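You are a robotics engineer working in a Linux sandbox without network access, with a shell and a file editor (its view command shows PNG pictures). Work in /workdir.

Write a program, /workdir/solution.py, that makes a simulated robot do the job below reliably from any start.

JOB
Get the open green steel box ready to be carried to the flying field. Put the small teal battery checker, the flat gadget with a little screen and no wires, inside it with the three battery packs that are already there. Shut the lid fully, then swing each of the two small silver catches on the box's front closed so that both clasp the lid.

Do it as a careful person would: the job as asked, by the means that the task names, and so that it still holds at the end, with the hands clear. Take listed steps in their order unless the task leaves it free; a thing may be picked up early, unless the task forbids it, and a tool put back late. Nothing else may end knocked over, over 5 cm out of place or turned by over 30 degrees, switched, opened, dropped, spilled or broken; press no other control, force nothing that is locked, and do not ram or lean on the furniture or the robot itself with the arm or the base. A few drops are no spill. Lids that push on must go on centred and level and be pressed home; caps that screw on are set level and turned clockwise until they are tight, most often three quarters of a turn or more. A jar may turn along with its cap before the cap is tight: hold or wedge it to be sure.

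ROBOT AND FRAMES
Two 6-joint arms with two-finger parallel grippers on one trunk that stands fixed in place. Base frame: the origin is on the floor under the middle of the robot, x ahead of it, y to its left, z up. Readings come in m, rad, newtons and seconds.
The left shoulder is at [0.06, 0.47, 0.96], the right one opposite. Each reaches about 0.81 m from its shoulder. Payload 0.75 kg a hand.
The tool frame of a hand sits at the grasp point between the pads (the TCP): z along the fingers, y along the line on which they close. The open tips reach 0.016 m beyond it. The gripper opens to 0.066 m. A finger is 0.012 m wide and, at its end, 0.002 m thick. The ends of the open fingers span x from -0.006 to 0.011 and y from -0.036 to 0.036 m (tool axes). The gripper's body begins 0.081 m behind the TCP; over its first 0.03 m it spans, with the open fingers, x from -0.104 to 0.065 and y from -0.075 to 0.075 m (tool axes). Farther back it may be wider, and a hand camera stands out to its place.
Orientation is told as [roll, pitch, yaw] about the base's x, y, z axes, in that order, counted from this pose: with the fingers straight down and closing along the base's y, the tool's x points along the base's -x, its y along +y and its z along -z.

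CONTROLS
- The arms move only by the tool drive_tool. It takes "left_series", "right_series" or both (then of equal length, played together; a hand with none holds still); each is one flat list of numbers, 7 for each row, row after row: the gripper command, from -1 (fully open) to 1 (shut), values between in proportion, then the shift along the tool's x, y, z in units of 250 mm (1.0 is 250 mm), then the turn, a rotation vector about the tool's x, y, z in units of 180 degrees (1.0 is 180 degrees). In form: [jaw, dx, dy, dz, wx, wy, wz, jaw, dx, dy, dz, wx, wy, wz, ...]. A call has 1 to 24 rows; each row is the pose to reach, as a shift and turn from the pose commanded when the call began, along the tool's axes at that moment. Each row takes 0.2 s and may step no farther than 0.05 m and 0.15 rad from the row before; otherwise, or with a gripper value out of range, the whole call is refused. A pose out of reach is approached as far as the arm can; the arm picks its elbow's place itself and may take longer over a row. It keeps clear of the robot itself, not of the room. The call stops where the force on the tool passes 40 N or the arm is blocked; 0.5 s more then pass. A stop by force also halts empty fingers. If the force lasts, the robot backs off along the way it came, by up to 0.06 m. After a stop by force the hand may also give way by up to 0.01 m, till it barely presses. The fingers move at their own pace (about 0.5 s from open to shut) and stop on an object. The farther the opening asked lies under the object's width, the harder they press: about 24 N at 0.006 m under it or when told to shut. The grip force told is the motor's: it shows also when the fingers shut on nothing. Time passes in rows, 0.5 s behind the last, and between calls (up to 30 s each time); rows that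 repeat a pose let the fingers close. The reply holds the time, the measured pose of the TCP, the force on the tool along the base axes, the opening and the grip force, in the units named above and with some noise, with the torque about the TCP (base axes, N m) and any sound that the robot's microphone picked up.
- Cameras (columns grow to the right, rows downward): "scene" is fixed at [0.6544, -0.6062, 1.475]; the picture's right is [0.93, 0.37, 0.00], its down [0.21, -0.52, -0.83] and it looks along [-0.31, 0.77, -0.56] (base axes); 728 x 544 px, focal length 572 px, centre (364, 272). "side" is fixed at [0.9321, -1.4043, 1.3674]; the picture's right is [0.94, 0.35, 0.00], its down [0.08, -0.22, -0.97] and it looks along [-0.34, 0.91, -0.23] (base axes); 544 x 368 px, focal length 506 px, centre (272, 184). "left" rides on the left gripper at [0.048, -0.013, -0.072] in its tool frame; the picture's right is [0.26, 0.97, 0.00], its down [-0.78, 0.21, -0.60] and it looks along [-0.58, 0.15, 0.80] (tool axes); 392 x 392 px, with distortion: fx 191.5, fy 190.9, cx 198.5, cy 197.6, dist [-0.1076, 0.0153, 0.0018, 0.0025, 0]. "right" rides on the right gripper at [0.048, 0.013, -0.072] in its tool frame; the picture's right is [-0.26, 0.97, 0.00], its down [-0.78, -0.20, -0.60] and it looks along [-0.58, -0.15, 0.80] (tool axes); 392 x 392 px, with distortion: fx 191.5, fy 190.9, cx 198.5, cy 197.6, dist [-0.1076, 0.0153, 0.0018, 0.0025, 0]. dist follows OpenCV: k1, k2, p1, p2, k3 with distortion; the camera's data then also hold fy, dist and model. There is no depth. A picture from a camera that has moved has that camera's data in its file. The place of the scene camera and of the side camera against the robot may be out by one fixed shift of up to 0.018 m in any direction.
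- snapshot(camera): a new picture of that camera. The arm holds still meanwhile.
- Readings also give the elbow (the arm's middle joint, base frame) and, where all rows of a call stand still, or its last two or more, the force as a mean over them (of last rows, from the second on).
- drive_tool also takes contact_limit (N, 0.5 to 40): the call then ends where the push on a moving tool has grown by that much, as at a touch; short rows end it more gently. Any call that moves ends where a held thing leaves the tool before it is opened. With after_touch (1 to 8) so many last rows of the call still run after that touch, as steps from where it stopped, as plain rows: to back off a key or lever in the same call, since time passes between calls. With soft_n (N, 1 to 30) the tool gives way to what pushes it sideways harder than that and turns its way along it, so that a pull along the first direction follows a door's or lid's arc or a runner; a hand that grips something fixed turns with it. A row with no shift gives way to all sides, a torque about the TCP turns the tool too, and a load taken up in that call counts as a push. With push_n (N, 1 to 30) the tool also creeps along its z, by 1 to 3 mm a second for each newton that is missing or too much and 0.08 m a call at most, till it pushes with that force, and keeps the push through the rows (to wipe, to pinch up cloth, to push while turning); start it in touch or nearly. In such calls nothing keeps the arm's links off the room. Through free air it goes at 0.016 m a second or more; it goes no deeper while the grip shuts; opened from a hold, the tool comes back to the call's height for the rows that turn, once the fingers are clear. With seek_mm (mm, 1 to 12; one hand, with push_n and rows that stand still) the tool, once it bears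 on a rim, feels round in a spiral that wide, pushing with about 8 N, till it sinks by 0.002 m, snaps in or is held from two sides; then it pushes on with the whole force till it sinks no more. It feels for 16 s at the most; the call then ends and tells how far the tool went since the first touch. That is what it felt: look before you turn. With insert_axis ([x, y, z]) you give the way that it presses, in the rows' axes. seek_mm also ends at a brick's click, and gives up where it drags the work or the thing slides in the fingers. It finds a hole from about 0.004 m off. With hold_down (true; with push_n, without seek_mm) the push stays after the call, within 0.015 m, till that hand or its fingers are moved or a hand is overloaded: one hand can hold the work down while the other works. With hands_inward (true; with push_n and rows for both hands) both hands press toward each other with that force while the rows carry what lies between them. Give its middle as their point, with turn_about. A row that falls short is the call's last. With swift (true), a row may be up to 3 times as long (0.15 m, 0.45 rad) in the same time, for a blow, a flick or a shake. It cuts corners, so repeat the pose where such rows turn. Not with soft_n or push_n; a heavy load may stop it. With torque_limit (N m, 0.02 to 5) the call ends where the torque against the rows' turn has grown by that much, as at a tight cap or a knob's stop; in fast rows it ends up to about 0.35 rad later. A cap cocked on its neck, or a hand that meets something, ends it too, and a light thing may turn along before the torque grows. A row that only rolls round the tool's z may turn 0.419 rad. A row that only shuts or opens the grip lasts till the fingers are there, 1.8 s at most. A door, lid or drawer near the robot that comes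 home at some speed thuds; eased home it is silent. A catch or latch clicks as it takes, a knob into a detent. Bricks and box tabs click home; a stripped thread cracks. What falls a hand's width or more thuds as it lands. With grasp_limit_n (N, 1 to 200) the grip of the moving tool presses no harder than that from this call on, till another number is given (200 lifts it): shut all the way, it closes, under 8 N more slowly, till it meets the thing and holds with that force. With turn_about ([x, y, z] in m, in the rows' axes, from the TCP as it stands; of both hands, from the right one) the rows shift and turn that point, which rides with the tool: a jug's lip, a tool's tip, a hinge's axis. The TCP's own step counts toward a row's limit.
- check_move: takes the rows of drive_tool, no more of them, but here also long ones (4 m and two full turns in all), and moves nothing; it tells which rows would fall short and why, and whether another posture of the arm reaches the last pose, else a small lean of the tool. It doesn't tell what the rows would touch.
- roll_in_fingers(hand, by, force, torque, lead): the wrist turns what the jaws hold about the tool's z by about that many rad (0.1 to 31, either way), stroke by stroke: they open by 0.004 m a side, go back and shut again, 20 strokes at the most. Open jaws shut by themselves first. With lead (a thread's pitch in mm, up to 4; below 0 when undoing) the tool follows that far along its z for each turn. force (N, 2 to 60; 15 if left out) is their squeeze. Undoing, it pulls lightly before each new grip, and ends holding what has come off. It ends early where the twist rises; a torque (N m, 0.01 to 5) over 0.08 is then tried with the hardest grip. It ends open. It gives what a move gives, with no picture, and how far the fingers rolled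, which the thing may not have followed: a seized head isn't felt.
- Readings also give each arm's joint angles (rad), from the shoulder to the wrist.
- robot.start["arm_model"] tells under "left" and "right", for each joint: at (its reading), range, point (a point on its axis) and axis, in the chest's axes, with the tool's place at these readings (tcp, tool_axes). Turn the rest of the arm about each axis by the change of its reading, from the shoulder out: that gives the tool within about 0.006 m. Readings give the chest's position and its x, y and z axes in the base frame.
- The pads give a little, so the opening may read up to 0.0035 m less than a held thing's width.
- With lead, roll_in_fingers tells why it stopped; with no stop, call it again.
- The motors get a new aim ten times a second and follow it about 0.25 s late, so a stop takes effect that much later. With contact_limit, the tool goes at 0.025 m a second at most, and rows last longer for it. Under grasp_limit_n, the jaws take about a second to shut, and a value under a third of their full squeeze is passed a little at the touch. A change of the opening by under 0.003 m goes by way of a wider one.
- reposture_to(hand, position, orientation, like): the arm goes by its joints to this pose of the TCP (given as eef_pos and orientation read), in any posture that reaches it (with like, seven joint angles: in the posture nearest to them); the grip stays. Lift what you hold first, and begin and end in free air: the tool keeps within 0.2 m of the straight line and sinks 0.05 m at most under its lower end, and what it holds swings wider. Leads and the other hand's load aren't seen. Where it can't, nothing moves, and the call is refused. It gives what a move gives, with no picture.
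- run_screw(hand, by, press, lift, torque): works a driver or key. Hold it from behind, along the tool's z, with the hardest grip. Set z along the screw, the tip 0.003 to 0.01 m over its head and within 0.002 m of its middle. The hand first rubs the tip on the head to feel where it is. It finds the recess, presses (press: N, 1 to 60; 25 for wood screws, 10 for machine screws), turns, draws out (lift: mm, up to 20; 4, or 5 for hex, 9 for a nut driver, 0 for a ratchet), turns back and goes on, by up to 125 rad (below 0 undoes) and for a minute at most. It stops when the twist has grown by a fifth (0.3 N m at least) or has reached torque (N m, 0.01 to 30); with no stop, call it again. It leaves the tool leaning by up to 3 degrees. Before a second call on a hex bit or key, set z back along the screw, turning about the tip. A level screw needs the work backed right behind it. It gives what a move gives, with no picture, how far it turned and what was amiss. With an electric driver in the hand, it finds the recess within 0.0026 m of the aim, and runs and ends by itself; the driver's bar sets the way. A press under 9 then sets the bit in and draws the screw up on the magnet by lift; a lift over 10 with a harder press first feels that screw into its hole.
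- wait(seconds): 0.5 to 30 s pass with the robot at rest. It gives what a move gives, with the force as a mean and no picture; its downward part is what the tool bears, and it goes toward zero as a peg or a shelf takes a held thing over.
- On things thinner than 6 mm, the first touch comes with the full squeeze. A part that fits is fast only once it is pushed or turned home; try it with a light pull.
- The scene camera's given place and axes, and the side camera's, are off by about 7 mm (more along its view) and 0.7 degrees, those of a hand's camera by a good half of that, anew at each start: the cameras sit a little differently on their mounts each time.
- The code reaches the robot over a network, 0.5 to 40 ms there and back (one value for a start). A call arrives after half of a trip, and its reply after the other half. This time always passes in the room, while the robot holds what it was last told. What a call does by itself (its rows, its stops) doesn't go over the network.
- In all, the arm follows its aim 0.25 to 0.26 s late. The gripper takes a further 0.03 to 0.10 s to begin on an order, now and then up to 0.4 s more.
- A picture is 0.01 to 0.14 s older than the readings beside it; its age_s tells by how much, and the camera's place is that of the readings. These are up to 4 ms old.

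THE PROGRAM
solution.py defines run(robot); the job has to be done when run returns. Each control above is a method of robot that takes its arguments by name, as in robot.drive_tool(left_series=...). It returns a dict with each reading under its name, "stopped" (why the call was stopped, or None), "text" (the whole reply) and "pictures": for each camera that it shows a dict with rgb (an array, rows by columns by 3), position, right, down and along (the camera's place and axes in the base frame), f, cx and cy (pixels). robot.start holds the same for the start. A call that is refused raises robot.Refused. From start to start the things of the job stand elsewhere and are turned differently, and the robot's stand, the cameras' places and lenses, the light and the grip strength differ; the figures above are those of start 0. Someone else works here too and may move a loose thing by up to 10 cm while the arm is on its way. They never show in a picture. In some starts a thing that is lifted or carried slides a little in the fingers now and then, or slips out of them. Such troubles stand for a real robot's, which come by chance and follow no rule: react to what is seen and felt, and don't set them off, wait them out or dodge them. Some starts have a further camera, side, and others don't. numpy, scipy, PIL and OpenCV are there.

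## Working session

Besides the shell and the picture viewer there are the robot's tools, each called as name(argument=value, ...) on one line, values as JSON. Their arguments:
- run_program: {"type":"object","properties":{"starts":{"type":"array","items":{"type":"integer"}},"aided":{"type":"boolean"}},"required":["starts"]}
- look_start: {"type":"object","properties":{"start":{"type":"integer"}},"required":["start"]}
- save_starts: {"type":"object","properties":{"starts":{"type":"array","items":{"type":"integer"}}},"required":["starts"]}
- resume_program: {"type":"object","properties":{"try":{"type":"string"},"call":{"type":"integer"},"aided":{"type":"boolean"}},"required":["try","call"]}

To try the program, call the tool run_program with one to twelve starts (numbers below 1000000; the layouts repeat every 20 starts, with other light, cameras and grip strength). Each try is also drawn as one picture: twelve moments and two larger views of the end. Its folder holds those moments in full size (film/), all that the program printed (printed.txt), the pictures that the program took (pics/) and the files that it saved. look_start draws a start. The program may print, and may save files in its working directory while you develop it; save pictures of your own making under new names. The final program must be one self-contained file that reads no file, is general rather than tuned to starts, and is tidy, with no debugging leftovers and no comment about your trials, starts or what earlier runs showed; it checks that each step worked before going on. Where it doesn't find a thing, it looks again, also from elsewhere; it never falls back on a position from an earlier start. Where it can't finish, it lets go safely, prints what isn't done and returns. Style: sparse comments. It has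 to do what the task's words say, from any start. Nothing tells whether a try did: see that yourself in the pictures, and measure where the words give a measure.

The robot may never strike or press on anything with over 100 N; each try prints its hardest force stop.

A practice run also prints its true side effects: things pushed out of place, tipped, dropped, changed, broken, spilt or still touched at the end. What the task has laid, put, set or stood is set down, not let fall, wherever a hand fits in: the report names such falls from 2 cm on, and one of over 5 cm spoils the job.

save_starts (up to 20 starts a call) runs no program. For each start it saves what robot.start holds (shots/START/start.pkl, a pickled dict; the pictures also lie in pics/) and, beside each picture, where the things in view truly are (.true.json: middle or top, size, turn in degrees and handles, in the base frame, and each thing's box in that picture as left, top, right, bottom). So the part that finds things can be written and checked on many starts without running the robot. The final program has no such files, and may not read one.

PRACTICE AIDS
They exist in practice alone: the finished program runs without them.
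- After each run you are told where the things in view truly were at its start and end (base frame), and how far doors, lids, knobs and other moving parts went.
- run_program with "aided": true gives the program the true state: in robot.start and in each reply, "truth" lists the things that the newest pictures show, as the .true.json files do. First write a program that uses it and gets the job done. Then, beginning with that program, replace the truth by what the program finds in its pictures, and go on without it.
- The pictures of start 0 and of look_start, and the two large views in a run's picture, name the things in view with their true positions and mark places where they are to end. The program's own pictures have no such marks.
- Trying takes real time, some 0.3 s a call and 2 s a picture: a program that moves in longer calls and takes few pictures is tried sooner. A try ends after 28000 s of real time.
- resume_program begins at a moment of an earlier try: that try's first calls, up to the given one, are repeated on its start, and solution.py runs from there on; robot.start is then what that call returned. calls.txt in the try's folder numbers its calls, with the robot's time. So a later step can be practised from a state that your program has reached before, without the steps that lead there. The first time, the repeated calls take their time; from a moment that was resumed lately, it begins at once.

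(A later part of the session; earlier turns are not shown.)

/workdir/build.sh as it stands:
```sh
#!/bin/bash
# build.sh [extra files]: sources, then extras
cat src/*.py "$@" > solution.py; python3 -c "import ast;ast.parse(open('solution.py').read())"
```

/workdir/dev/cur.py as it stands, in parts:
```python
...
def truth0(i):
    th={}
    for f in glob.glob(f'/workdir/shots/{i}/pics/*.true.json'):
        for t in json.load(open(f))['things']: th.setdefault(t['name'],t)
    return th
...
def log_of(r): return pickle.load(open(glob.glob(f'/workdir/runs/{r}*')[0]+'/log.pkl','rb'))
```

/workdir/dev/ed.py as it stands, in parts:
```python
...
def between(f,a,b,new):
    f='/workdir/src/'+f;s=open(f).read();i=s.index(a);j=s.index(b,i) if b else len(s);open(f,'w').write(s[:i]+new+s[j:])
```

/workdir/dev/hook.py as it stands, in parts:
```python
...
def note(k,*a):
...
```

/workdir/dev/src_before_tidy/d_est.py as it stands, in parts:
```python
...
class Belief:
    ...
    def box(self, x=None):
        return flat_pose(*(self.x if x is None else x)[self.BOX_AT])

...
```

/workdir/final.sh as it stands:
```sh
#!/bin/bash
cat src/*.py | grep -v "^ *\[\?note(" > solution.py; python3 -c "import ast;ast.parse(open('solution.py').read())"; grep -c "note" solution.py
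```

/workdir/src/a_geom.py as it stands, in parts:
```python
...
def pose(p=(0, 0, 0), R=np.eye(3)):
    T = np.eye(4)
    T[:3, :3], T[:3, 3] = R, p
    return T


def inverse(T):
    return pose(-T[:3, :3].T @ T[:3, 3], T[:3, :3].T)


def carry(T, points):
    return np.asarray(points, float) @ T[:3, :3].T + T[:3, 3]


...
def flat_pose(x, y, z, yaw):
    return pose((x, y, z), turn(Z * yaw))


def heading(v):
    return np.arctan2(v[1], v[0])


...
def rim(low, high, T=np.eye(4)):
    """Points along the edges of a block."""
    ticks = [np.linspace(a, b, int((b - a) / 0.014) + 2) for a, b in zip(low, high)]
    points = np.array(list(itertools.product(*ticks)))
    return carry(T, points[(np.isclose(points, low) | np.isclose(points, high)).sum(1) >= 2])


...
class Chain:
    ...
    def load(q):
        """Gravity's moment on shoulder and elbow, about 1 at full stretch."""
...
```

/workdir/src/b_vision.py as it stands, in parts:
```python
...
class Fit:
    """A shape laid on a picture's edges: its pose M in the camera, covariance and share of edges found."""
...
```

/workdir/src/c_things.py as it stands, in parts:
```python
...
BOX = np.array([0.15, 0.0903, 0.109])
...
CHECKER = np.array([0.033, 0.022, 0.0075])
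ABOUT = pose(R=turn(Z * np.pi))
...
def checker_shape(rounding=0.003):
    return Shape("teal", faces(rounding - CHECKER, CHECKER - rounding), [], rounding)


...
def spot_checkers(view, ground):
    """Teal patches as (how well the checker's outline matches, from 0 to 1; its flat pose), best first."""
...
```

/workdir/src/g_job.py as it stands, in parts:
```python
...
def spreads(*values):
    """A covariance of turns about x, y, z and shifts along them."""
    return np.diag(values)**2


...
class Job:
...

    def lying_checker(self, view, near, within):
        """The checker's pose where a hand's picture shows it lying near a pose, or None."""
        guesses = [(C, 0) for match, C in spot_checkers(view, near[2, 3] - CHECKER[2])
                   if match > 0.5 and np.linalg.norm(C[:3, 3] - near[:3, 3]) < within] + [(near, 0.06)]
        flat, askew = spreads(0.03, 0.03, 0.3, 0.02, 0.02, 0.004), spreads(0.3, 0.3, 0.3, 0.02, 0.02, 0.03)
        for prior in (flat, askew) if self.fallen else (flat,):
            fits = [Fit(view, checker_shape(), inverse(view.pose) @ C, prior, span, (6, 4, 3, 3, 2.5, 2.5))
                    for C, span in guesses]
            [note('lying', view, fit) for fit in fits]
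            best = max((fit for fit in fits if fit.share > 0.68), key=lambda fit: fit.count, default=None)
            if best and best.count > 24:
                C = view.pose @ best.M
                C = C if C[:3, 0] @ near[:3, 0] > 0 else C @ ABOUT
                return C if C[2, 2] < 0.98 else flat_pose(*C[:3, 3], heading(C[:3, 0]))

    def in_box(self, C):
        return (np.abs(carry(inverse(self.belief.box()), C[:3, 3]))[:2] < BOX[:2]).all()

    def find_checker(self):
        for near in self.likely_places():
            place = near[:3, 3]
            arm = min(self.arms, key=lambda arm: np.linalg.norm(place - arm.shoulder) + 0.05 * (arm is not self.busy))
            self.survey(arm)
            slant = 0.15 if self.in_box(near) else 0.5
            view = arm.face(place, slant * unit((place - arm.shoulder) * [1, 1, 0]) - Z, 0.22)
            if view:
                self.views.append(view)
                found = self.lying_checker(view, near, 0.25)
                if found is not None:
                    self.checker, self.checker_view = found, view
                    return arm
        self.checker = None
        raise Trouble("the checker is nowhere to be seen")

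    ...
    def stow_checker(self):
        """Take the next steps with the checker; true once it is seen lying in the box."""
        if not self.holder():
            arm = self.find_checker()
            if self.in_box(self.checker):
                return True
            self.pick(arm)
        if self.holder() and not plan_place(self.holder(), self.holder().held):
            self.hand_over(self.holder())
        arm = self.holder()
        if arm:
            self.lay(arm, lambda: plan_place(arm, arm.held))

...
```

run_program(starts=[30,41,25,29,22,28], aided=true)

```text
start 30: the program ran to its end; ended at 174 s after 67 calls; force stops 0; side effects: none; picture: runs/018_start30/film.png
truly, at the start (base frame, m): battery checker middle [0.501, -0.341, 0.761], turned 50.0 degrees; battery safety box middle [0.445, 0.005, 0.805], turned -91.0 degrees; safety box lid middle [0.563, 0.002, 0.952], turned to 105.0 degrees (shut 0.0, open 105.0); left box catch middle [0.348, 0.1, 0.823], turned to 60.0 degrees (shut 0.0, open 60.0); right box catch middle [0.344, -0.086, 0.823], turned to 60.0 degrees (shut 0.0, open 60.0); battery pack middle [0.43, 0.078, 0.77], turned -90.0 degrees; red battery wire middle [0.424, 0.002, 0.761]; black battery wire middle [0.434, 0.001, 0.761]; battery pack middle [0.471, 0.083, 0.765], turned -91.0 degrees; red battery wire middle [0.464, 0.016, 0.761]; orange pack's plug middle [0.429, -0.043, 0.757], turned 180.0 degrees; black battery wire middle [0.474, 0.016, 0.761]
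truly, at the end (base frame, m): battery checker middle [0.444, -0.098, 0.764], turned -2.0 degrees; battery safety box middle [0.445, 0.006, 0.805], turned -92.0 degrees; safety box lid middle [0.442, 0.006, 0.862], turned to -0.0 degrees (shut 0.0, open 105.0); left box catch middle [0.348, 0.103, 0.827], turned to 0.0 degrees (shut 0.0, open 60.0); right box catch middle [0.343, -0.086, 0.827], turned to 0.0 degrees (shut 0.0, open 60.0)
truly, parts that move: safety box lid turns from 0 (shut) to 105 (open) degrees: 105 at the start, -0 to 105 on the way, -0 at the end; left box catch turns from 0 (shut) to 60 (open) degrees: 60 at the start, -0 to 60 on the way, 0 at the end; right box catch turns from 0 (shut) to 60 (open) degrees: 60 at the start, -0 to 60 on the way, 0 at the end; pitch stick turns from -25 (shut) to 25 (open) degrees: 0 at the start, 0 to 0 on the way, 0 at the end; pitch stick gimbal turns from -22 (shut) to 22 (open) degrees: -0 at the start, -0 to -0 on the way, -0 at the end; radio power switch turns from -18 (shut) to 18 (open) degrees: -18 at the start, -18 to -18 on the way, -18 at the end; throttle stick turns from -25 (shut) to 25 (open) degrees: -25 at the start, -25 to -25 on the way, -25 at the end; throttle stick gimbal turns from -22 (shut) to 22 (open) degrees: -0 at the start, -0 to -0 on the way, -0 at the end
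Trouble: the right arm cannot reach.
The checker is in the box; lid and catches are shut.

start 41: the program ran to its end; ended at 152 s after 61 calls; force stops 0; side effects: checker was dropped, not set down; battery checker was let fall 14 cm into its place; picture: runs/018_start41/film.png
truly, at the start (base frame, m): battery checker middle [0.429, -0.525, 0.761], turned -176.0 degrees; battery safety box middle [0.338, -0.291, 0.805], turned -83.0 degrees; safety box lid middle [0.455, -0.276, 0.952], turned to 105.0 degrees (shut 0.0, open 105.0); left box catch middle [0.228, -0.211, 0.823], turned to 60.0 degrees (shut 0.0, open 60.0); right box catch middle [0.251, -0.396, 0.823], turned to 60.0 degrees (shut 0.0, open 60.0); red battery wire middle [0.318, -0.297, 0.761]; black battery wire middle [0.328, -0.296, 0.761]; battery pack middle [0.312, -0.221, 0.77], turned -82.0 degrees; orange pack's plug middle [0.329, -0.34, 0.757], turned -172.0 degrees; red battery wire middle [0.355, -0.277, 0.761]; black battery wire middle [0.365, -0.276, 0.761]; purple pack's plug middle [0.366, -0.321, 0.757], turned -173.0 degrees; battery pack middle [0.352, -0.21, 0.765], turned -83.0 degrees; red battery wire middle [0.393, -0.261, 0.761]; black battery wire middle [0.404, -0.26, 0.761]; green pack's plug middle [0.403, -0.305, 0.757], turned -174.0 degrees
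truly, at the end (base frame, m): battery checker middle [0.364, -0.315, 0.772], turned 103.0 degrees; battery safety box middle [0.346, -0.292, 0.805], turned -81.0 degrees; safety box lid middle [0.344, -0.292, 0.862], turned to -0.0 degrees (shut 0.0, open 105.0); left box catch middle [0.234, -0.214, 0.827], turned to 0.0 degrees (shut 0.0, open 60.0); right box catch middle [0.263, -0.4, 0.827], turned to 0.0 degrees (shut 0.0, open 60.0); pitch stick middle [0.589, -0.434, 0.804], turned to 0.0 degrees (shut -25.0, open 25.0); throttle stick middle [0.571, -0.348, 0.802], turned to -25.0 degrees (shut -25.0, open 25.0); pitch stick gimbal middle [0.589, -0.434, 0.786], turned to -0.0 degrees (shut -22.0, open 22.0); battery pack middle [0.56, -0.515, 0.764], turned -4.0 degrees
truly, parts that move: safety box lid turns from 0 (shut) to 105 (open) degrees: 105 at the start, -0 to 105 on the way, -0 at the end; left box catch turns from 0 (shut) to 60 (open) degrees: 60 at the start, -0 to 60 on the way, 0 at the end; right box catch turns from 0 (shut) to 60 (open) degrees: 60 at the start, -0 to 60 on the way, 0 at the end; pitch stick turns from -25 (shut) to 25 (open) degrees: 0 at the start, 0 to 0 on the way, 0 at the end; pitch stick gimbal turns from -22 (shut) to 22 (open) degrees: -0 at the start, -0 to -0 on the way, -0 at the end; throttle stick turns from -25 (shut) to 25 (open) degrees: -25 at the start, -25 to -25 on the way, -25 at the end; throttle stick gimbal turns from -22 (shut) to 22 (open) degrees: -0 at the start, -0 to -0 on the way, -0 at the end
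Trouble: the checker has left the fingers.
The checker is in the box; lid and catches are shut.

start 25: the program ran to its end; ended at 308 s after 120 calls; force stops 0; side effects: checker was dropped, not set down; battery checker was let fall 10 cm into its place; picture: runs/018_start25/film.png
truly, at the start (base frame, m): battery checker middle [0.632, -0.257, 0.761], turned 85.0 degrees; battery safety box middle [0.402, 0.144, 0.805], turned -37.0 degrees; safety box lid middle [0.473, 0.238, 0.952], turned to 105.0 degrees (shut 0.0, open 105.0); left box catch middle [0.268, 0.119, 0.823], turned to 60.0 degrees (shut 0.0, open 60.0); right box catch middle [0.418, 0.008, 0.823], turned to 60.0 degrees (shut 0.0, open 60.0); battery pack middle [0.334, 0.173, 0.77], turned -36.0 degrees; battery pack middle [0.353, 0.21, 0.765], turned -37.0 degrees; red battery wire middle [0.393, 0.125, 0.761]; black battery wire middle [0.399, 0.133, 0.761]; red battery wire middle [0.405, 0.165, 0.761]; battery pack middle [0.373, 0.246, 0.765], turned -38.0 degrees; black battery wire middle [0.411, 0.174, 0.761]; red battery wire middle [0.419, 0.204, 0.761]; black battery wire middle [0.426, 0.212, 0.761]; orange pack's plug middle [0.432, 0.103, 0.757], turned -126.0 degrees; purple pack's plug middle [0.443, 0.143, 0.757], turned -127.0 degrees
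truly, at the end (base frame, m): battery checker middle [0.355, 0.176, 0.798], turned -125.0 degrees; battery safety box middle [0.402, 0.144, 0.805], turned -37.0 degrees; safety box lid middle [0.401, 0.141, 0.862], turned to -0.0 degrees (shut 0.0, open 105.0); left box catch middle [0.267, 0.12, 0.827], turned to 0.0 degrees (shut 0.0, open 60.0); right box catch middle [0.419, 0.007, 0.827], turned to -0.0 degrees (shut 0.0, open 60.0); yellow propeller middle [0.38, 0.535, 0.784], turned -45.0 degrees; rear right motor middle [0.391, 0.53, 0.772], turned to -0.0 degrees (shut 0.0, open 360.0); front battery strap middle [0.47, 0.585, 0.796], turned to 0.0 degrees (shut -20.0, open 20.0); rear battery strap middle [0.444, 0.615, 0.786], turned to 0.0 degrees (shut -20.0, open 20.0); pink propeller middle [0.508, 0.48, 0.784], turned -45.0 degrees; front right motor middle [0.519, 0.492, 0.772], turned to -0.0 degrees (shut 0.0, open 360.0); carton lid middle [0.261, 0.758, 0.844], turned to -0.0 degrees (shut 0.0, open 150.0); racing drone middle [0.459, 0.602, 0.782], turned 73.0 degrees; purple propeller middle [0.453, 0.694, 0.784], turned -45.0 degrees
truly, parts that move: safety box lid turns from 0 (shut) to 105 (open) degrees: 105 at the start, -0 to 105 on the way, -0 at the end; left box catch turns from 0 (shut) to 60 (open) degrees: 60 at the start, -0 to 60 on the way, 0 at the end; right box catch turns from 0 (shut) to 60 (open) degrees: 60 at the start, -0 to 60 on the way, -0 at the end; rear right motor turns from 0 (shut) to 360 (open) degrees: -0 at the start, -0 to -0 on the way, -0 at the end; front battery strap turns from -20 (shut) to 20 (open) degrees: 0 at the start, 0 to 0 on the way, 0 at the end; rear battery strap turns from -20 (shut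) to 20 (open) degrees: 0 at the start, 0 to 0 on the way, 0 at the end; front right motor turns from 0 (shut) to 360 (open) degrees: -0 at the start, -0 to -0 on the way, -0 at the end; carton lid turns from 0 (shut) to 150 (open) degrees: -0 at the start, -0 to -0 on the way, -0 at the end
Trouble: the checker has left the fingers.
The checker is in the box; lid and catches are shut.

start 29: the program ran to its end; ended at 215 s after 84 calls; force stops 0; side effects: checker was dropped, not set down; battery checker was let fall 15 cm into its place; picture: runs/018_start29/film.png
truly, at the start (base frame, m): battery checker middle [0.654, -0.161, 0.761], turned -123.0 degrees; battery safety box middle [0.424, 0.163, 0.805], turned -47.0 degrees; safety box lid middle [0.51, 0.244, 0.952], turned to 105.0 degrees (shut 0.0, open 105.0); left box catch middle [0.287, 0.163, 0.823], turned to 60.0 degrees (shut 0.0, open 60.0); right box catch middle [0.415, 0.027, 0.823], turned to 60.0 degrees (shut 0.0, open 60.0); battery pack middle [0.361, 0.205, 0.77], turned -46.0 degrees; battery pack middle [0.387, 0.237, 0.765], turned -47.0 degrees; battery pack middle [0.413, 0.27, 0.765], turned -48.0 degrees; red battery wire middle [0.411, 0.146, 0.761]; black battery wire middle [0.418, 0.154, 0.761]; red battery wire middle [0.43, 0.184, 0.761]; black battery wire middle [0.437, 0.191, 0.761]; red battery wire middle [0.451, 0.22, 0.761]; black battery wire middle [0.459, 0.227, 0.761]; orange pack's plug middle [0.446, 0.118, 0.757], turned -136.0 degrees; purple pack's plug middle [0.464, 0.156, 0.757], turned -137.0 degrees
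truly, at the end (base frame, m): battery checker middle [0.431, 0.115, 0.763], turned 51.0 degrees; battery safety box middle [0.422, 0.164, 0.805], turned -47.0 degrees; safety box lid middle [0.42, 0.162, 0.862], turned to -0.0 degrees (shut 0.0, open 105.0); left box catch middle [0.285, 0.166, 0.827], turned to 0.0 degrees (shut 0.0, open 60.0); right box catch middle [0.413, 0.027, 0.827], turned to 0.0 degrees (shut 0.0, open 60.0); yellow propeller middle [0.415, 0.57, 0.784], turned -45.0 degrees; rear right motor middle [0.427, 0.565, 0.772], turned to -0.0 degrees (shut 0.0, open 360.0); front battery strap middle [0.505, 0.621, 0.796], turned to 0.0 degrees (shut -20.0, open 20.0); pink propeller middle [0.543, 0.516, 0.784], turned -45.0 degrees; rear battery strap middle [0.48, 0.65, 0.786], turned to 0.0 degrees (shut -20.0, open 20.0); battery pack middle [0.412, 0.271, 0.765], turned -48.0 degrees; front right motor middle [0.554, 0.527, 0.772], turned to -0.0 degrees (shut 0.0, open 360.0); carton lid middle [0.296, 0.793, 0.844], turned to -0.0 degrees (shut 0.0, open 150.0)
truly, parts that move: safety box lid turns from 0 (shut) to 105 (open) degrees: 105 at the start, -0 to 105 on the way, -0 at the end; left box catch turns from 0 (shut) to 60 (open) degrees: 60 at the start, -0 to 60 on the way, 0 at the end; right box catch turns from 0 (shut) to 60 (open) degrees: 60 at the start, -0 to 60 on the way, 0 at the end; rear right motor turns from 0 (shut) to 360 (open) degrees: -0 at the start, -0 to -0 on the way, -0 at the end; front battery strap turns from -20 (shut) to 20 (open) degrees: 0 at the start, 0 to 0 on the way, 0 at the end; rear battery strap turns from -20 (shut) to 20 (open) degrees: 0 at the start, 0 to 0 on the way, 0 at the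 end; front right motor turns from 0 (shut) to 360 (open) degrees: -0 at the start, -0 to -0 on the way, -0 at the end; carton lid turns from 0 (shut) to 150 (open) degrees: -0 at the start, -0 to -0 on the way, -0 at the end
Trouble: the checker has left the fingers.
The checker is in the box; lid and catches are shut.

start 22: the program ran to its end; ended at 219 s after 88 calls; force stops 0; side effects: checker was dropped, not set down; battery checker was let fall 15 cm into its place; picture: runs/018_start22/film.png
truly, at the start (base frame, m): battery checker middle [0.663, -0.228, 0.761], turned -66.0 degrees; battery safety box middle [0.471, 0.154, 0.805], turned -36.0 degrees; safety box lid middle [0.54, 0.25, 0.952], turned to 105.0 degrees (shut 0.0, open 105.0); left box catch middle [0.337, 0.128, 0.823], turned to 60.0 degrees (shut 0.0, open 60.0); right box catch middle [0.489, 0.019, 0.823], turned to 60.0 degrees (shut 0.0, open 60.0); battery pack middle [0.402, 0.183, 0.77], turned -35.0 degrees; battery pack middle [0.421, 0.22, 0.765], turned -36.0 degrees; red battery wire middle [0.462, 0.135, 0.761]; black battery wire middle [0.468, 0.144, 0.761]; battery pack middle [0.44, 0.256, 0.765], turned -37.0 degrees
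truly, at the end (base frame, m): battery checker middle [0.531, 0.096, 0.764], turned 58.0 degrees; battery safety box middle [0.469, 0.155, 0.805], turned -36.0 degrees; safety box lid middle [0.468, 0.153, 0.862], turned to -0.0 degrees (shut 0.0, open 105.0); left box catch middle [0.334, 0.13, 0.827], turned to 0.0 degrees (shut 0.0, open 60.0); right box catch middle [0.487, 0.019, 0.827], turned to 0.0 degrees (shut 0.0, open 60.0); yellow propeller middle [0.415, 0.57, 0.784], turned -45.0 degrees; rear right motor middle [0.427, 0.565, 0.772], turned to -0.0 degrees (shut 0.0, open 360.0); front battery strap middle [0.505, 0.621, 0.796], turned to 0.0 degrees (shut -20.0, open 20.0); pink propeller middle [0.543, 0.516, 0.784], turned -45.0 degrees; rear battery strap middle [0.48, 0.65, 0.786], turned to 0.0 degrees (shut -20.0, open 20.0); front right motor middle [0.554, 0.527, 0.772], turned to -0.0 degrees (shut 0.0, open 360.0); carton lid middle [0.296, 0.793, 0.844], turned to -0.0 degrees (shut 0.0, open 150.0); racing drone middle [0.494, 0.638, 0.782], turned 73.0 degrees
truly, parts that move: safety box lid turns from 0 (shut) to 105 (open) degrees: 105 at the start, -0 to 105 on the way, -0 at the end; left box catch turns from 0 (shut) to 60 (open) degrees: 60 at the start, -0 to 60 on the way, 0 at the end; right box catch turns from 0 (shut) to 60 (open) degrees: 60 at the start, -0 to 60 on the way, 0 at the end; front battery strap turns from -20 (shut) to 20 (open) degrees: 0 at the start, 0 to 0 on the way, 0 at the end; rear battery strap turns from -20 (shut) to 20 (open) degrees: 0 at the start, 0 to 0 on the way, 0 at the end; front right motor turns from 0 (shut) to 360 (open) degrees: -0 at the start, -0 to -0 on the way, -0 at the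 end; carton lid turns from 0 (shut) to 150 (open) degrees: -0 at the start, -0 to -0 on the way, -0 at the end; pitch stick turns from -25 (shut) to 25 (open) degrees: 0 at the start, 0 to 0 on the way, 0 at the end
Trouble: the checker has left the fingers.
The checker is in the box; lid and catches are shut.

start 28: the program ran to its end; ended at 189 s after 74 calls; force stops 0; side effects: checker was dropped, not set down; battery checker was let fall 14 cm into its place; picture: runs/018_start28/film.png
truly, at the start (base frame, m): battery checker middle [0.523, -0.286, 0.761], turned -78.0 degrees; battery safety box middle [0.421, 0.033, 0.805], turned -95.0 degrees; safety box lid middle [0.539, 0.023, 0.952], turned to 105.0 degrees (shut 0.0, open 105.0); left box catch middle [0.33, 0.135, 0.823], turned to 60.0 degrees (shut 0.0, open 60.0); right box catch middle [0.314, -0.051, 0.823], turned to 60.0 degrees (shut 0.0, open 60.0); battery pack middle [0.411, 0.107, 0.77], turned -94.0 degrees; red battery wire middle [0.4, 0.031, 0.761]; black battery wire middle [0.41, 0.03, 0.761]; orange pack's plug middle [0.402, -0.013, 0.757], turned 176.0 degrees; battery pack middle [0.452, 0.11, 0.765], turned -95.0 degrees; red battery wire middle [0.441, 0.043, 0.761]; black battery wire middle [0.451, 0.042, 0.761]; purple pack's plug middle [0.442, -0.002, 0.757], turned 175.0 degrees; red battery wire middle [0.481, 0.05, 0.761]; battery pack middle [0.493, 0.112, 0.765], turned -96.0 degrees
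truly, at the end (base frame, m): battery checker middle [0.38, -0.148, 0.783], turned 134.0 degrees; battery safety box middle [0.421, 0.034, 0.805], turned -96.0 degrees; safety box lid middle [0.418, 0.035, 0.862], turned to -0.0 degrees (shut 0.0, open 105.0); left box catch middle [0.331, 0.138, 0.827], turned to 0.0 degrees (shut 0.0, open 60.0); right box catch middle [0.313, -0.05, 0.827], turned to -0.0 degrees (shut 0.0, open 60.0)
truly, parts that move: safety box lid turns from 0 (shut) to 105 (open) degrees: 105 at the start, -0 to 105 on the way, -0 at the end; left box catch turns from 0 (shut) to 60 (open) degrees: 60 at the start, -0 to 60 on the way, 0 at the end; right box catch turns from 0 (shut) to 60 (open) degrees: 60 at the start, -0 to 60 on the way, -0 at the end; pitch stick turns from -25 (shut) to 25 (open) degrees: 0 at the start, 0 to 0 on the way, 0 at the end; pitch stick gimbal turns from -22 (shut) to 22 (open) degrees: -0 at the start, -0 to -0 on the way, -0 at the end; radio power switch turns from -18 (shut) to 18 (open) degrees: -18 at the start, -18 to -18 on the way, -18 at the end; throttle stick gimbal turns from -22 (shut) to 22 (open) degrees: -0 at the start, -0 to -0 on the way, -0 at the end
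Trouble: the checker is not where it was.
Trouble: the checker has left the fingers.
The checker is in the box; lid and catches are shut.
```

```bash
cd /workdir; grep -A22 SLIP runs/018_start28/notes.txt; for s in 41 25 29 22; do grep -A14 SLIP runs/018_start$s/notes.txt | grep -v "box \|miss\|lid" | head -12; done; ls runs/018_start28/pics | grep png | tr '\n' ' '
```

```text
[26] SLIP (0.06, 0)
[27] trouble the checker has left the fingers
[31] lying 0.09 7 [417.2 -49.6 757.5] yaw -1 ([0.38, -0.148, 0.783], 134.0, 90)
[31] lying 0.11 8 [417.8 -50.6 762.3] yaw -0 ([0.38, -0.148, 0.783], 134.0, 90)
[33] lying 0.59 38 [ 402.2 -115.3  757.6] yaw 133 ([0.38, -0.148, 0.783], 134.0, 90)
[33] lying 0.03 2 [ 373.1 -168.2  757.1] yaw -2 ([0.38, -0.148, 0.783], 134.0, 90)
[33] lying 0.69 40 [ 416.0 -102.7  736.4] yaw 132 ([0.38, -0.148, 0.783], 134.0, 90)
[33] lying 0.04 3 [ 372.5 -162.9  743.2] yaw -3 ([0.38, -0.148, 0.783], 134.0, 90)
[38] lids [173, 153, 145, 309]
[38] box right 0.86 358
[38]    miss [-2.6 -2.3  2.9 -0.8 -1.1  0.3] surprise 0.6
[38] lid right ((np.float64(-0.8726646259971648), np.float64(0.7853981633974483)), np.float64(-0.5235987755982988), 1)
[47] lids [259, 216, 171, 158]
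[47] box right 0.89 292
[47]    miss [ 5.9 -5.0  5.3 -0.1 -0.2  1.8] surprise 1.3
[51] box right 0.90 276
[51]    miss [-0.8  0.3  1.7 -1.6  0.9 -0.3] surprise 0.9
[51] angle -1 57.00000000000001
[51] catch right (np.float64(0.6108652381980153), np.float64(0.6108652381980153), 1, 0.012)
[55] at right [-6.9  7.6 -3.4  2.7  2.7 -0.7] [-7.7, -29.5, 5.5]
[60] box right 0.93 293
[60]    miss [ 1.4  3.9  6.7  2.5  0.0 -0.2] surprise 2.0
[60] angle -1 -2.0
[23] SLIP (-0.13, 0.03)
[24] trouble the checker has left the fingers
[27] lying 0.99 87 [ 352.2 -314.1  762.1] yaw 11 ([0.355, -0.315, 0.772], 102.0, 2)
[27] lying 0.00 0 [ 343.9 -376.2  755.8] yaw 0 ([0.355, -0.315, 0.772], 102.0, 2)
[41] angle -1 None
[47] SLIP (-0.16, 0.0)
[48] trouble the checker has left the fingers
[51] lying 0.03 2 [456.2  94.4 754.2] yaw 1 ([0.355, 0.176, 0.798], -125.0, 0)
[51] lying 0.03 2 [456.7  94.5 757.0] yaw 1 ([0.355, 0.176, 0.798], -125.0, 0)
[53] lying 0.60 42 [357.7 179.9 752.6] yaw 147 ([0.355, 0.176, 0.798], -125.0, 0)
[53] lying 0.23 16 [351.5 180.9 753.8] yaw -1 ([0.355, 0.176, 0.798], -125.0, 0)
[53] lying 0.66 43 [359.3 181.4 741.9] yaw 147 ([0.355, 0.176, 0.798], -125.0, 0)
[53] lying 0.23 17 [351.6 181.9 755.9] yaw -1 ([0.355, 0.176, 0.798], -125.0, 0)
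[60] lying 0.61 46 [347.4 174.1 753.0] yaw 143 ([0.355, 0.176, 0.798], -125.0, 0)
[60] lying 0.29 22 [352.9 180.6 753.0] yaw -2 ([0.355, 0.176, 0.798], -125.0, 0)
[60] lying 0.66 47 [346.2 174.0 744.2] yaw 142 ([0.355, 0.176, 0.798], -125.0, 0)
[60] lying 0.28 20 [352.2 178.9 741.8] yaw -5 ([0.355, 0.176, 0.798], -125.0, 0)
[44] SLIP (0.045, 0)
[45] trouble the checker has left the fingers
[48] lying 0.98 58 [430.5 106.3 756.9] yaw 140 ([0.433, 0.114, 0.763], 51.0, 168)
[48] lying 0.08 6 [483.5  88.4 757.0] yaw -9 ([0.433, 0.114, 0.763], 51.0, 168)
[64] angle -1 57.00000000000001
[64] catch left (np.float64(0.6108652381980153), np.float64(0.08726646259971647), -1, 0.012)
[45] SLIP (0.035, 0)
[46] trouble the checker has left the fingers
[49] lying 0.63 48 [527.5  95.1 757.2] yaw 150 ([0.534, 0.096, 0.764], 59.0, 178)
[49] lying 0.29 22 [531.4  94.6 757.5] yaw -3 ([0.534, 0.096, 0.764], 59.0, 178)
[49] lying 1.00 82 [528.5  95.2 772.7] yaw 151 ([0.534, 0.096, 0.764], 59.0, 178)
[49] lying 0.29 23 [532.8  95.4 761.1] yaw -4 ([0.534, 0.096, 0.764], 59.0, 178)
000_left.png 000_right.png 000_scene.png 000_side.png 004_right.png 007_right.png 009_right.png 012_right.png 014_right.png 017_right.png 019_right.png 022_right.png 026_right.png 040_right.png 043_right.png 050_right.png 064_right.png 069_right.png 081_right.png 086_right.png 097_right.png 
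```

```bash
cd /workdir; python3 - <<'E'
from dev.cur import *
print({k:v for k,v in truth0(2)['battery checker'].items()})
ims=[]
for run,k in (('018_start22',49),('018_start28',33),('018_start25',53)):
    st,log=log_of(run);p=list(log[k-1][2]['pictures'].values())[0];im=np.uint8(p['rgb'])[:,:,:3]
    ims.append(cv2.resize(im[60:330,60:330],None,fx=1.8,fy=1.8,interpolation=cv2.INTER_CUBIC))
cv2.imwrite('v/s.png',np.hstack(ims)[:,:,::-1])
E
```

```text
{'name': 'battery checker', 'centre': [0.663, -0.228, 0.761], 'size': [0.044, 0.066, 0.023], 'yaw': -66.0, 'tilt': 0, 'foot_top_z': [0.75, 0.773], 'box': [312, 304, 349, 325]}
```

View /workdir/v/s.png

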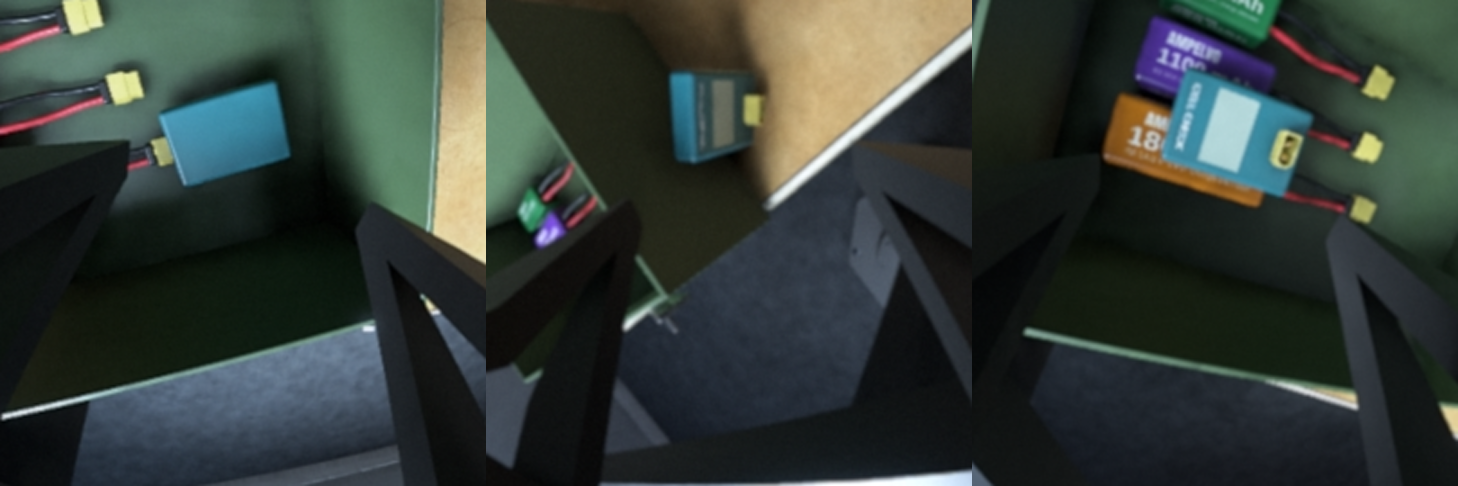

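```bash
cd /workdir; python3 - <<'E'
from dev.ed import *
g='g_job.py'
between(g,'    def lying_checker(','    def find_checker(','''    def lying_checker(self, view, near, within):
        """The checker's pose where a hand's picture shows it lying near a pose, or None."""
        flat = (0,), spreads(0.03, 0.03, 0.3, 0.02, 0.02, 0.004), 0.68
        askew = (0, 0.015, 0.03, 0.045), spreads(0.3, 0.3, 0.3, 0.02, 0.02, 0.01), 0.8
        for rises, prior, least in (flat, askew) if self.fallen else (flat,):
            guesses = [(C, 0) for rise in rises for match, C in spot_checkers(view, near[2, 3] - CHECKER[2] + rise)
                       if match > 0.5 and np.linalg.norm(C[:3, 3] - near[:3, 3]) < within]
            fits = [Fit(view, checker_shape(), inverse(view.pose) @ C, prior, span, (6, 4, 3, 3, 2.5, 2.5))
                    for C, span in guesses + [(near, 0.06)]]
            [note('lying', view, fit) for fit in fits]
            best = max((fit for fit in fits if fit.share > least), key=lambda fit: fit.count, default=None)
            if best and best.count > 24:
                C = view.pose @ best.M
                C = C if C[:3, 0] @ near[:3, 0] > 0 else C @ ABOUT
                return C if C[2, 2] < 0.98 else flat_pose(*C[:3, 3], heading(C[:3, 0]))

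    def over_box(self, point):
        return (np.abs(carry(inverse(self.belief.box()), point))[:2] < BOX[:2]).all()

    def stowed(self):
        """Whether the checker was last seen through the box's opening, well under its rim."""
        eye, place = self.checker_view.pose[:3, 3], self.checker[:3, 3]
        depth = self.belief.box()[2, 3] + BOX[2] - place[2]
        crossing = place + (eye - place) * depth / (eye - place)[2]
        return depth > 0.03 and self.over_box(place) and self.over_box(crossing)

''')
sub(g,'slant = 0.15 if self.in_box(near) else 0.5','slant = 0.15 if self.over_box(place) else 0.5')
sub(g,'if self.in_box(self.checker):','if self.stowed():')
E
./build.sh dev/hook.py; cat > dev/fall.py <<'E'
from dev.again import *
import re
cur=''.join(open(f).read() for f in sorted(glob.glob('/workdir/src/*.py')))
for run,k in (('018_start22',49),('018_start28',33),('018_start25',53),('018_start25',60),('018_start29',48),('018_start41',27)):
    d=glob.glob(f'/workdir/runs/{run}*')[0];st,log=pickle.load(open(d+'/log.pkl','rb'));N=pickle.load(open(d+'/notes.pkl','rb'))
    ns={};np.set_printoptions(precision=3,suppress=True)
    ns['note']=lambda k,v,f:print('    %.2f'%f.share,f.count,(v.pose@f.M)[:3,3],'tilt %.0f'%np.degrees(np.arccos(abs((v.pose@f.M)[2,2])))) if f.share>.55 else None
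    exec(cur,ns);job=ns['Job'].__new__(ns['Job']);job.fallen=True;job.belief=ns['Belief']()
    job.belief.x=[n for n in N if n[1]=='box' and n[0]<=k][-1][5]
    n=[n for n in N if n[0]==k and n[1]=='lying'][-1]
    v=ns['View'](list(log[k-1][2]['pictures'].values())[0]);v.pose=n[3];v.hidden=np.float32(n[4])
    near=ns['pose']((*(n[3]@n[2])[:2,3],job.belief.box()[2,3]+.0075))
    print(run,k,[(t['centre'],t['tilt']) for t in log[k-1][2]['truth'] if t['name']=='battery checker'])
    C=job.lying_checker(v,near,.25)
    if C is not None: job.checker,job.checker_view=C,v;print('  ->',C[:3,3],job.stowed())
E
python3 -m dev.fall
```

```text
018_start22 49 [([0.534, 0.096, 0.764], 178)]
    0.63 48 [0.528 0.095 0.757] tilt 1
    0.98 80 [0.529 0.095 0.771] tilt 3
    1.00 82 [0.528 0.095 0.773] tilt 13
    1.00 83 [0.528 0.095 0.773] tilt 13
    0.61 60 [0.522 0.1   0.801] tilt 8
  -> [0.528 0.095 0.773] True
018_start28 33 [([0.38, -0.148, 0.783], 90)]
    0.59 38 [ 0.402 -0.115  0.757] tilt 0
    0.58 37 [ 0.403 -0.115  0.757] tilt 3
018_start25 53 [([0.355, 0.176, 0.798], 0)]
    0.61 43 [0.358 0.18  0.754] tilt 0
    0.58 44 [0.356 0.178 0.77 ] tilt 3
    0.94 81 [0.352 0.174 0.792] tilt 3
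    0.94 81 [0.352 0.174 0.792] tilt 3
  -> [0.352 0.174 0.792] True
018_start25 60 [([0.355, 0.176, 0.798], 0)]
    0.59 45 [0.347 0.174 0.753] tilt 0
    0.69 59 [0.346 0.174 0.746] tilt 7
    0.86 92 [0.352 0.174 0.789] tilt 7
    0.90 83 [0.353 0.173 0.789] tilt 5
    0.93 86 [0.353 0.173 0.79 ] tilt 5
  -> [0.352 0.174 0.789] True
018_start29 48 [([0.433, 0.114, 0.763], 168)]
    1.00 59 [0.431 0.106 0.757] tilt 0
  -> [0.431 0.106 0.757] True
018_start41 27 [([0.355, -0.315, 0.772], 2)]
    0.99 87 [ 0.352 -0.314  0.762] tilt 1
  -> [ 0.352 -0.314  0.762] True
```

```bash
cd /workdir; ./final.sh; awk 'length>120 {print FILENAME": "FNR": "length}' solution.py; python3 -m dev.same 016_start41 016_start30 016_start46; grep -n "truth\|open(\|pickle" solution.py; wc -l solution.py; cp solution.py dev/final_v1.py
```

```text
0
The checker is in the box; lid and catches are shut.
016_start41 63 63 3.928191105728729e-12
The checker is in the box; lid and catches are shut.
016_start30 66 66 1.3095746709268496e-11
The checker is in the box; lid and catches are shut.
016_start46 91 91 7.147660241457743e-11
1466 solution.py
```

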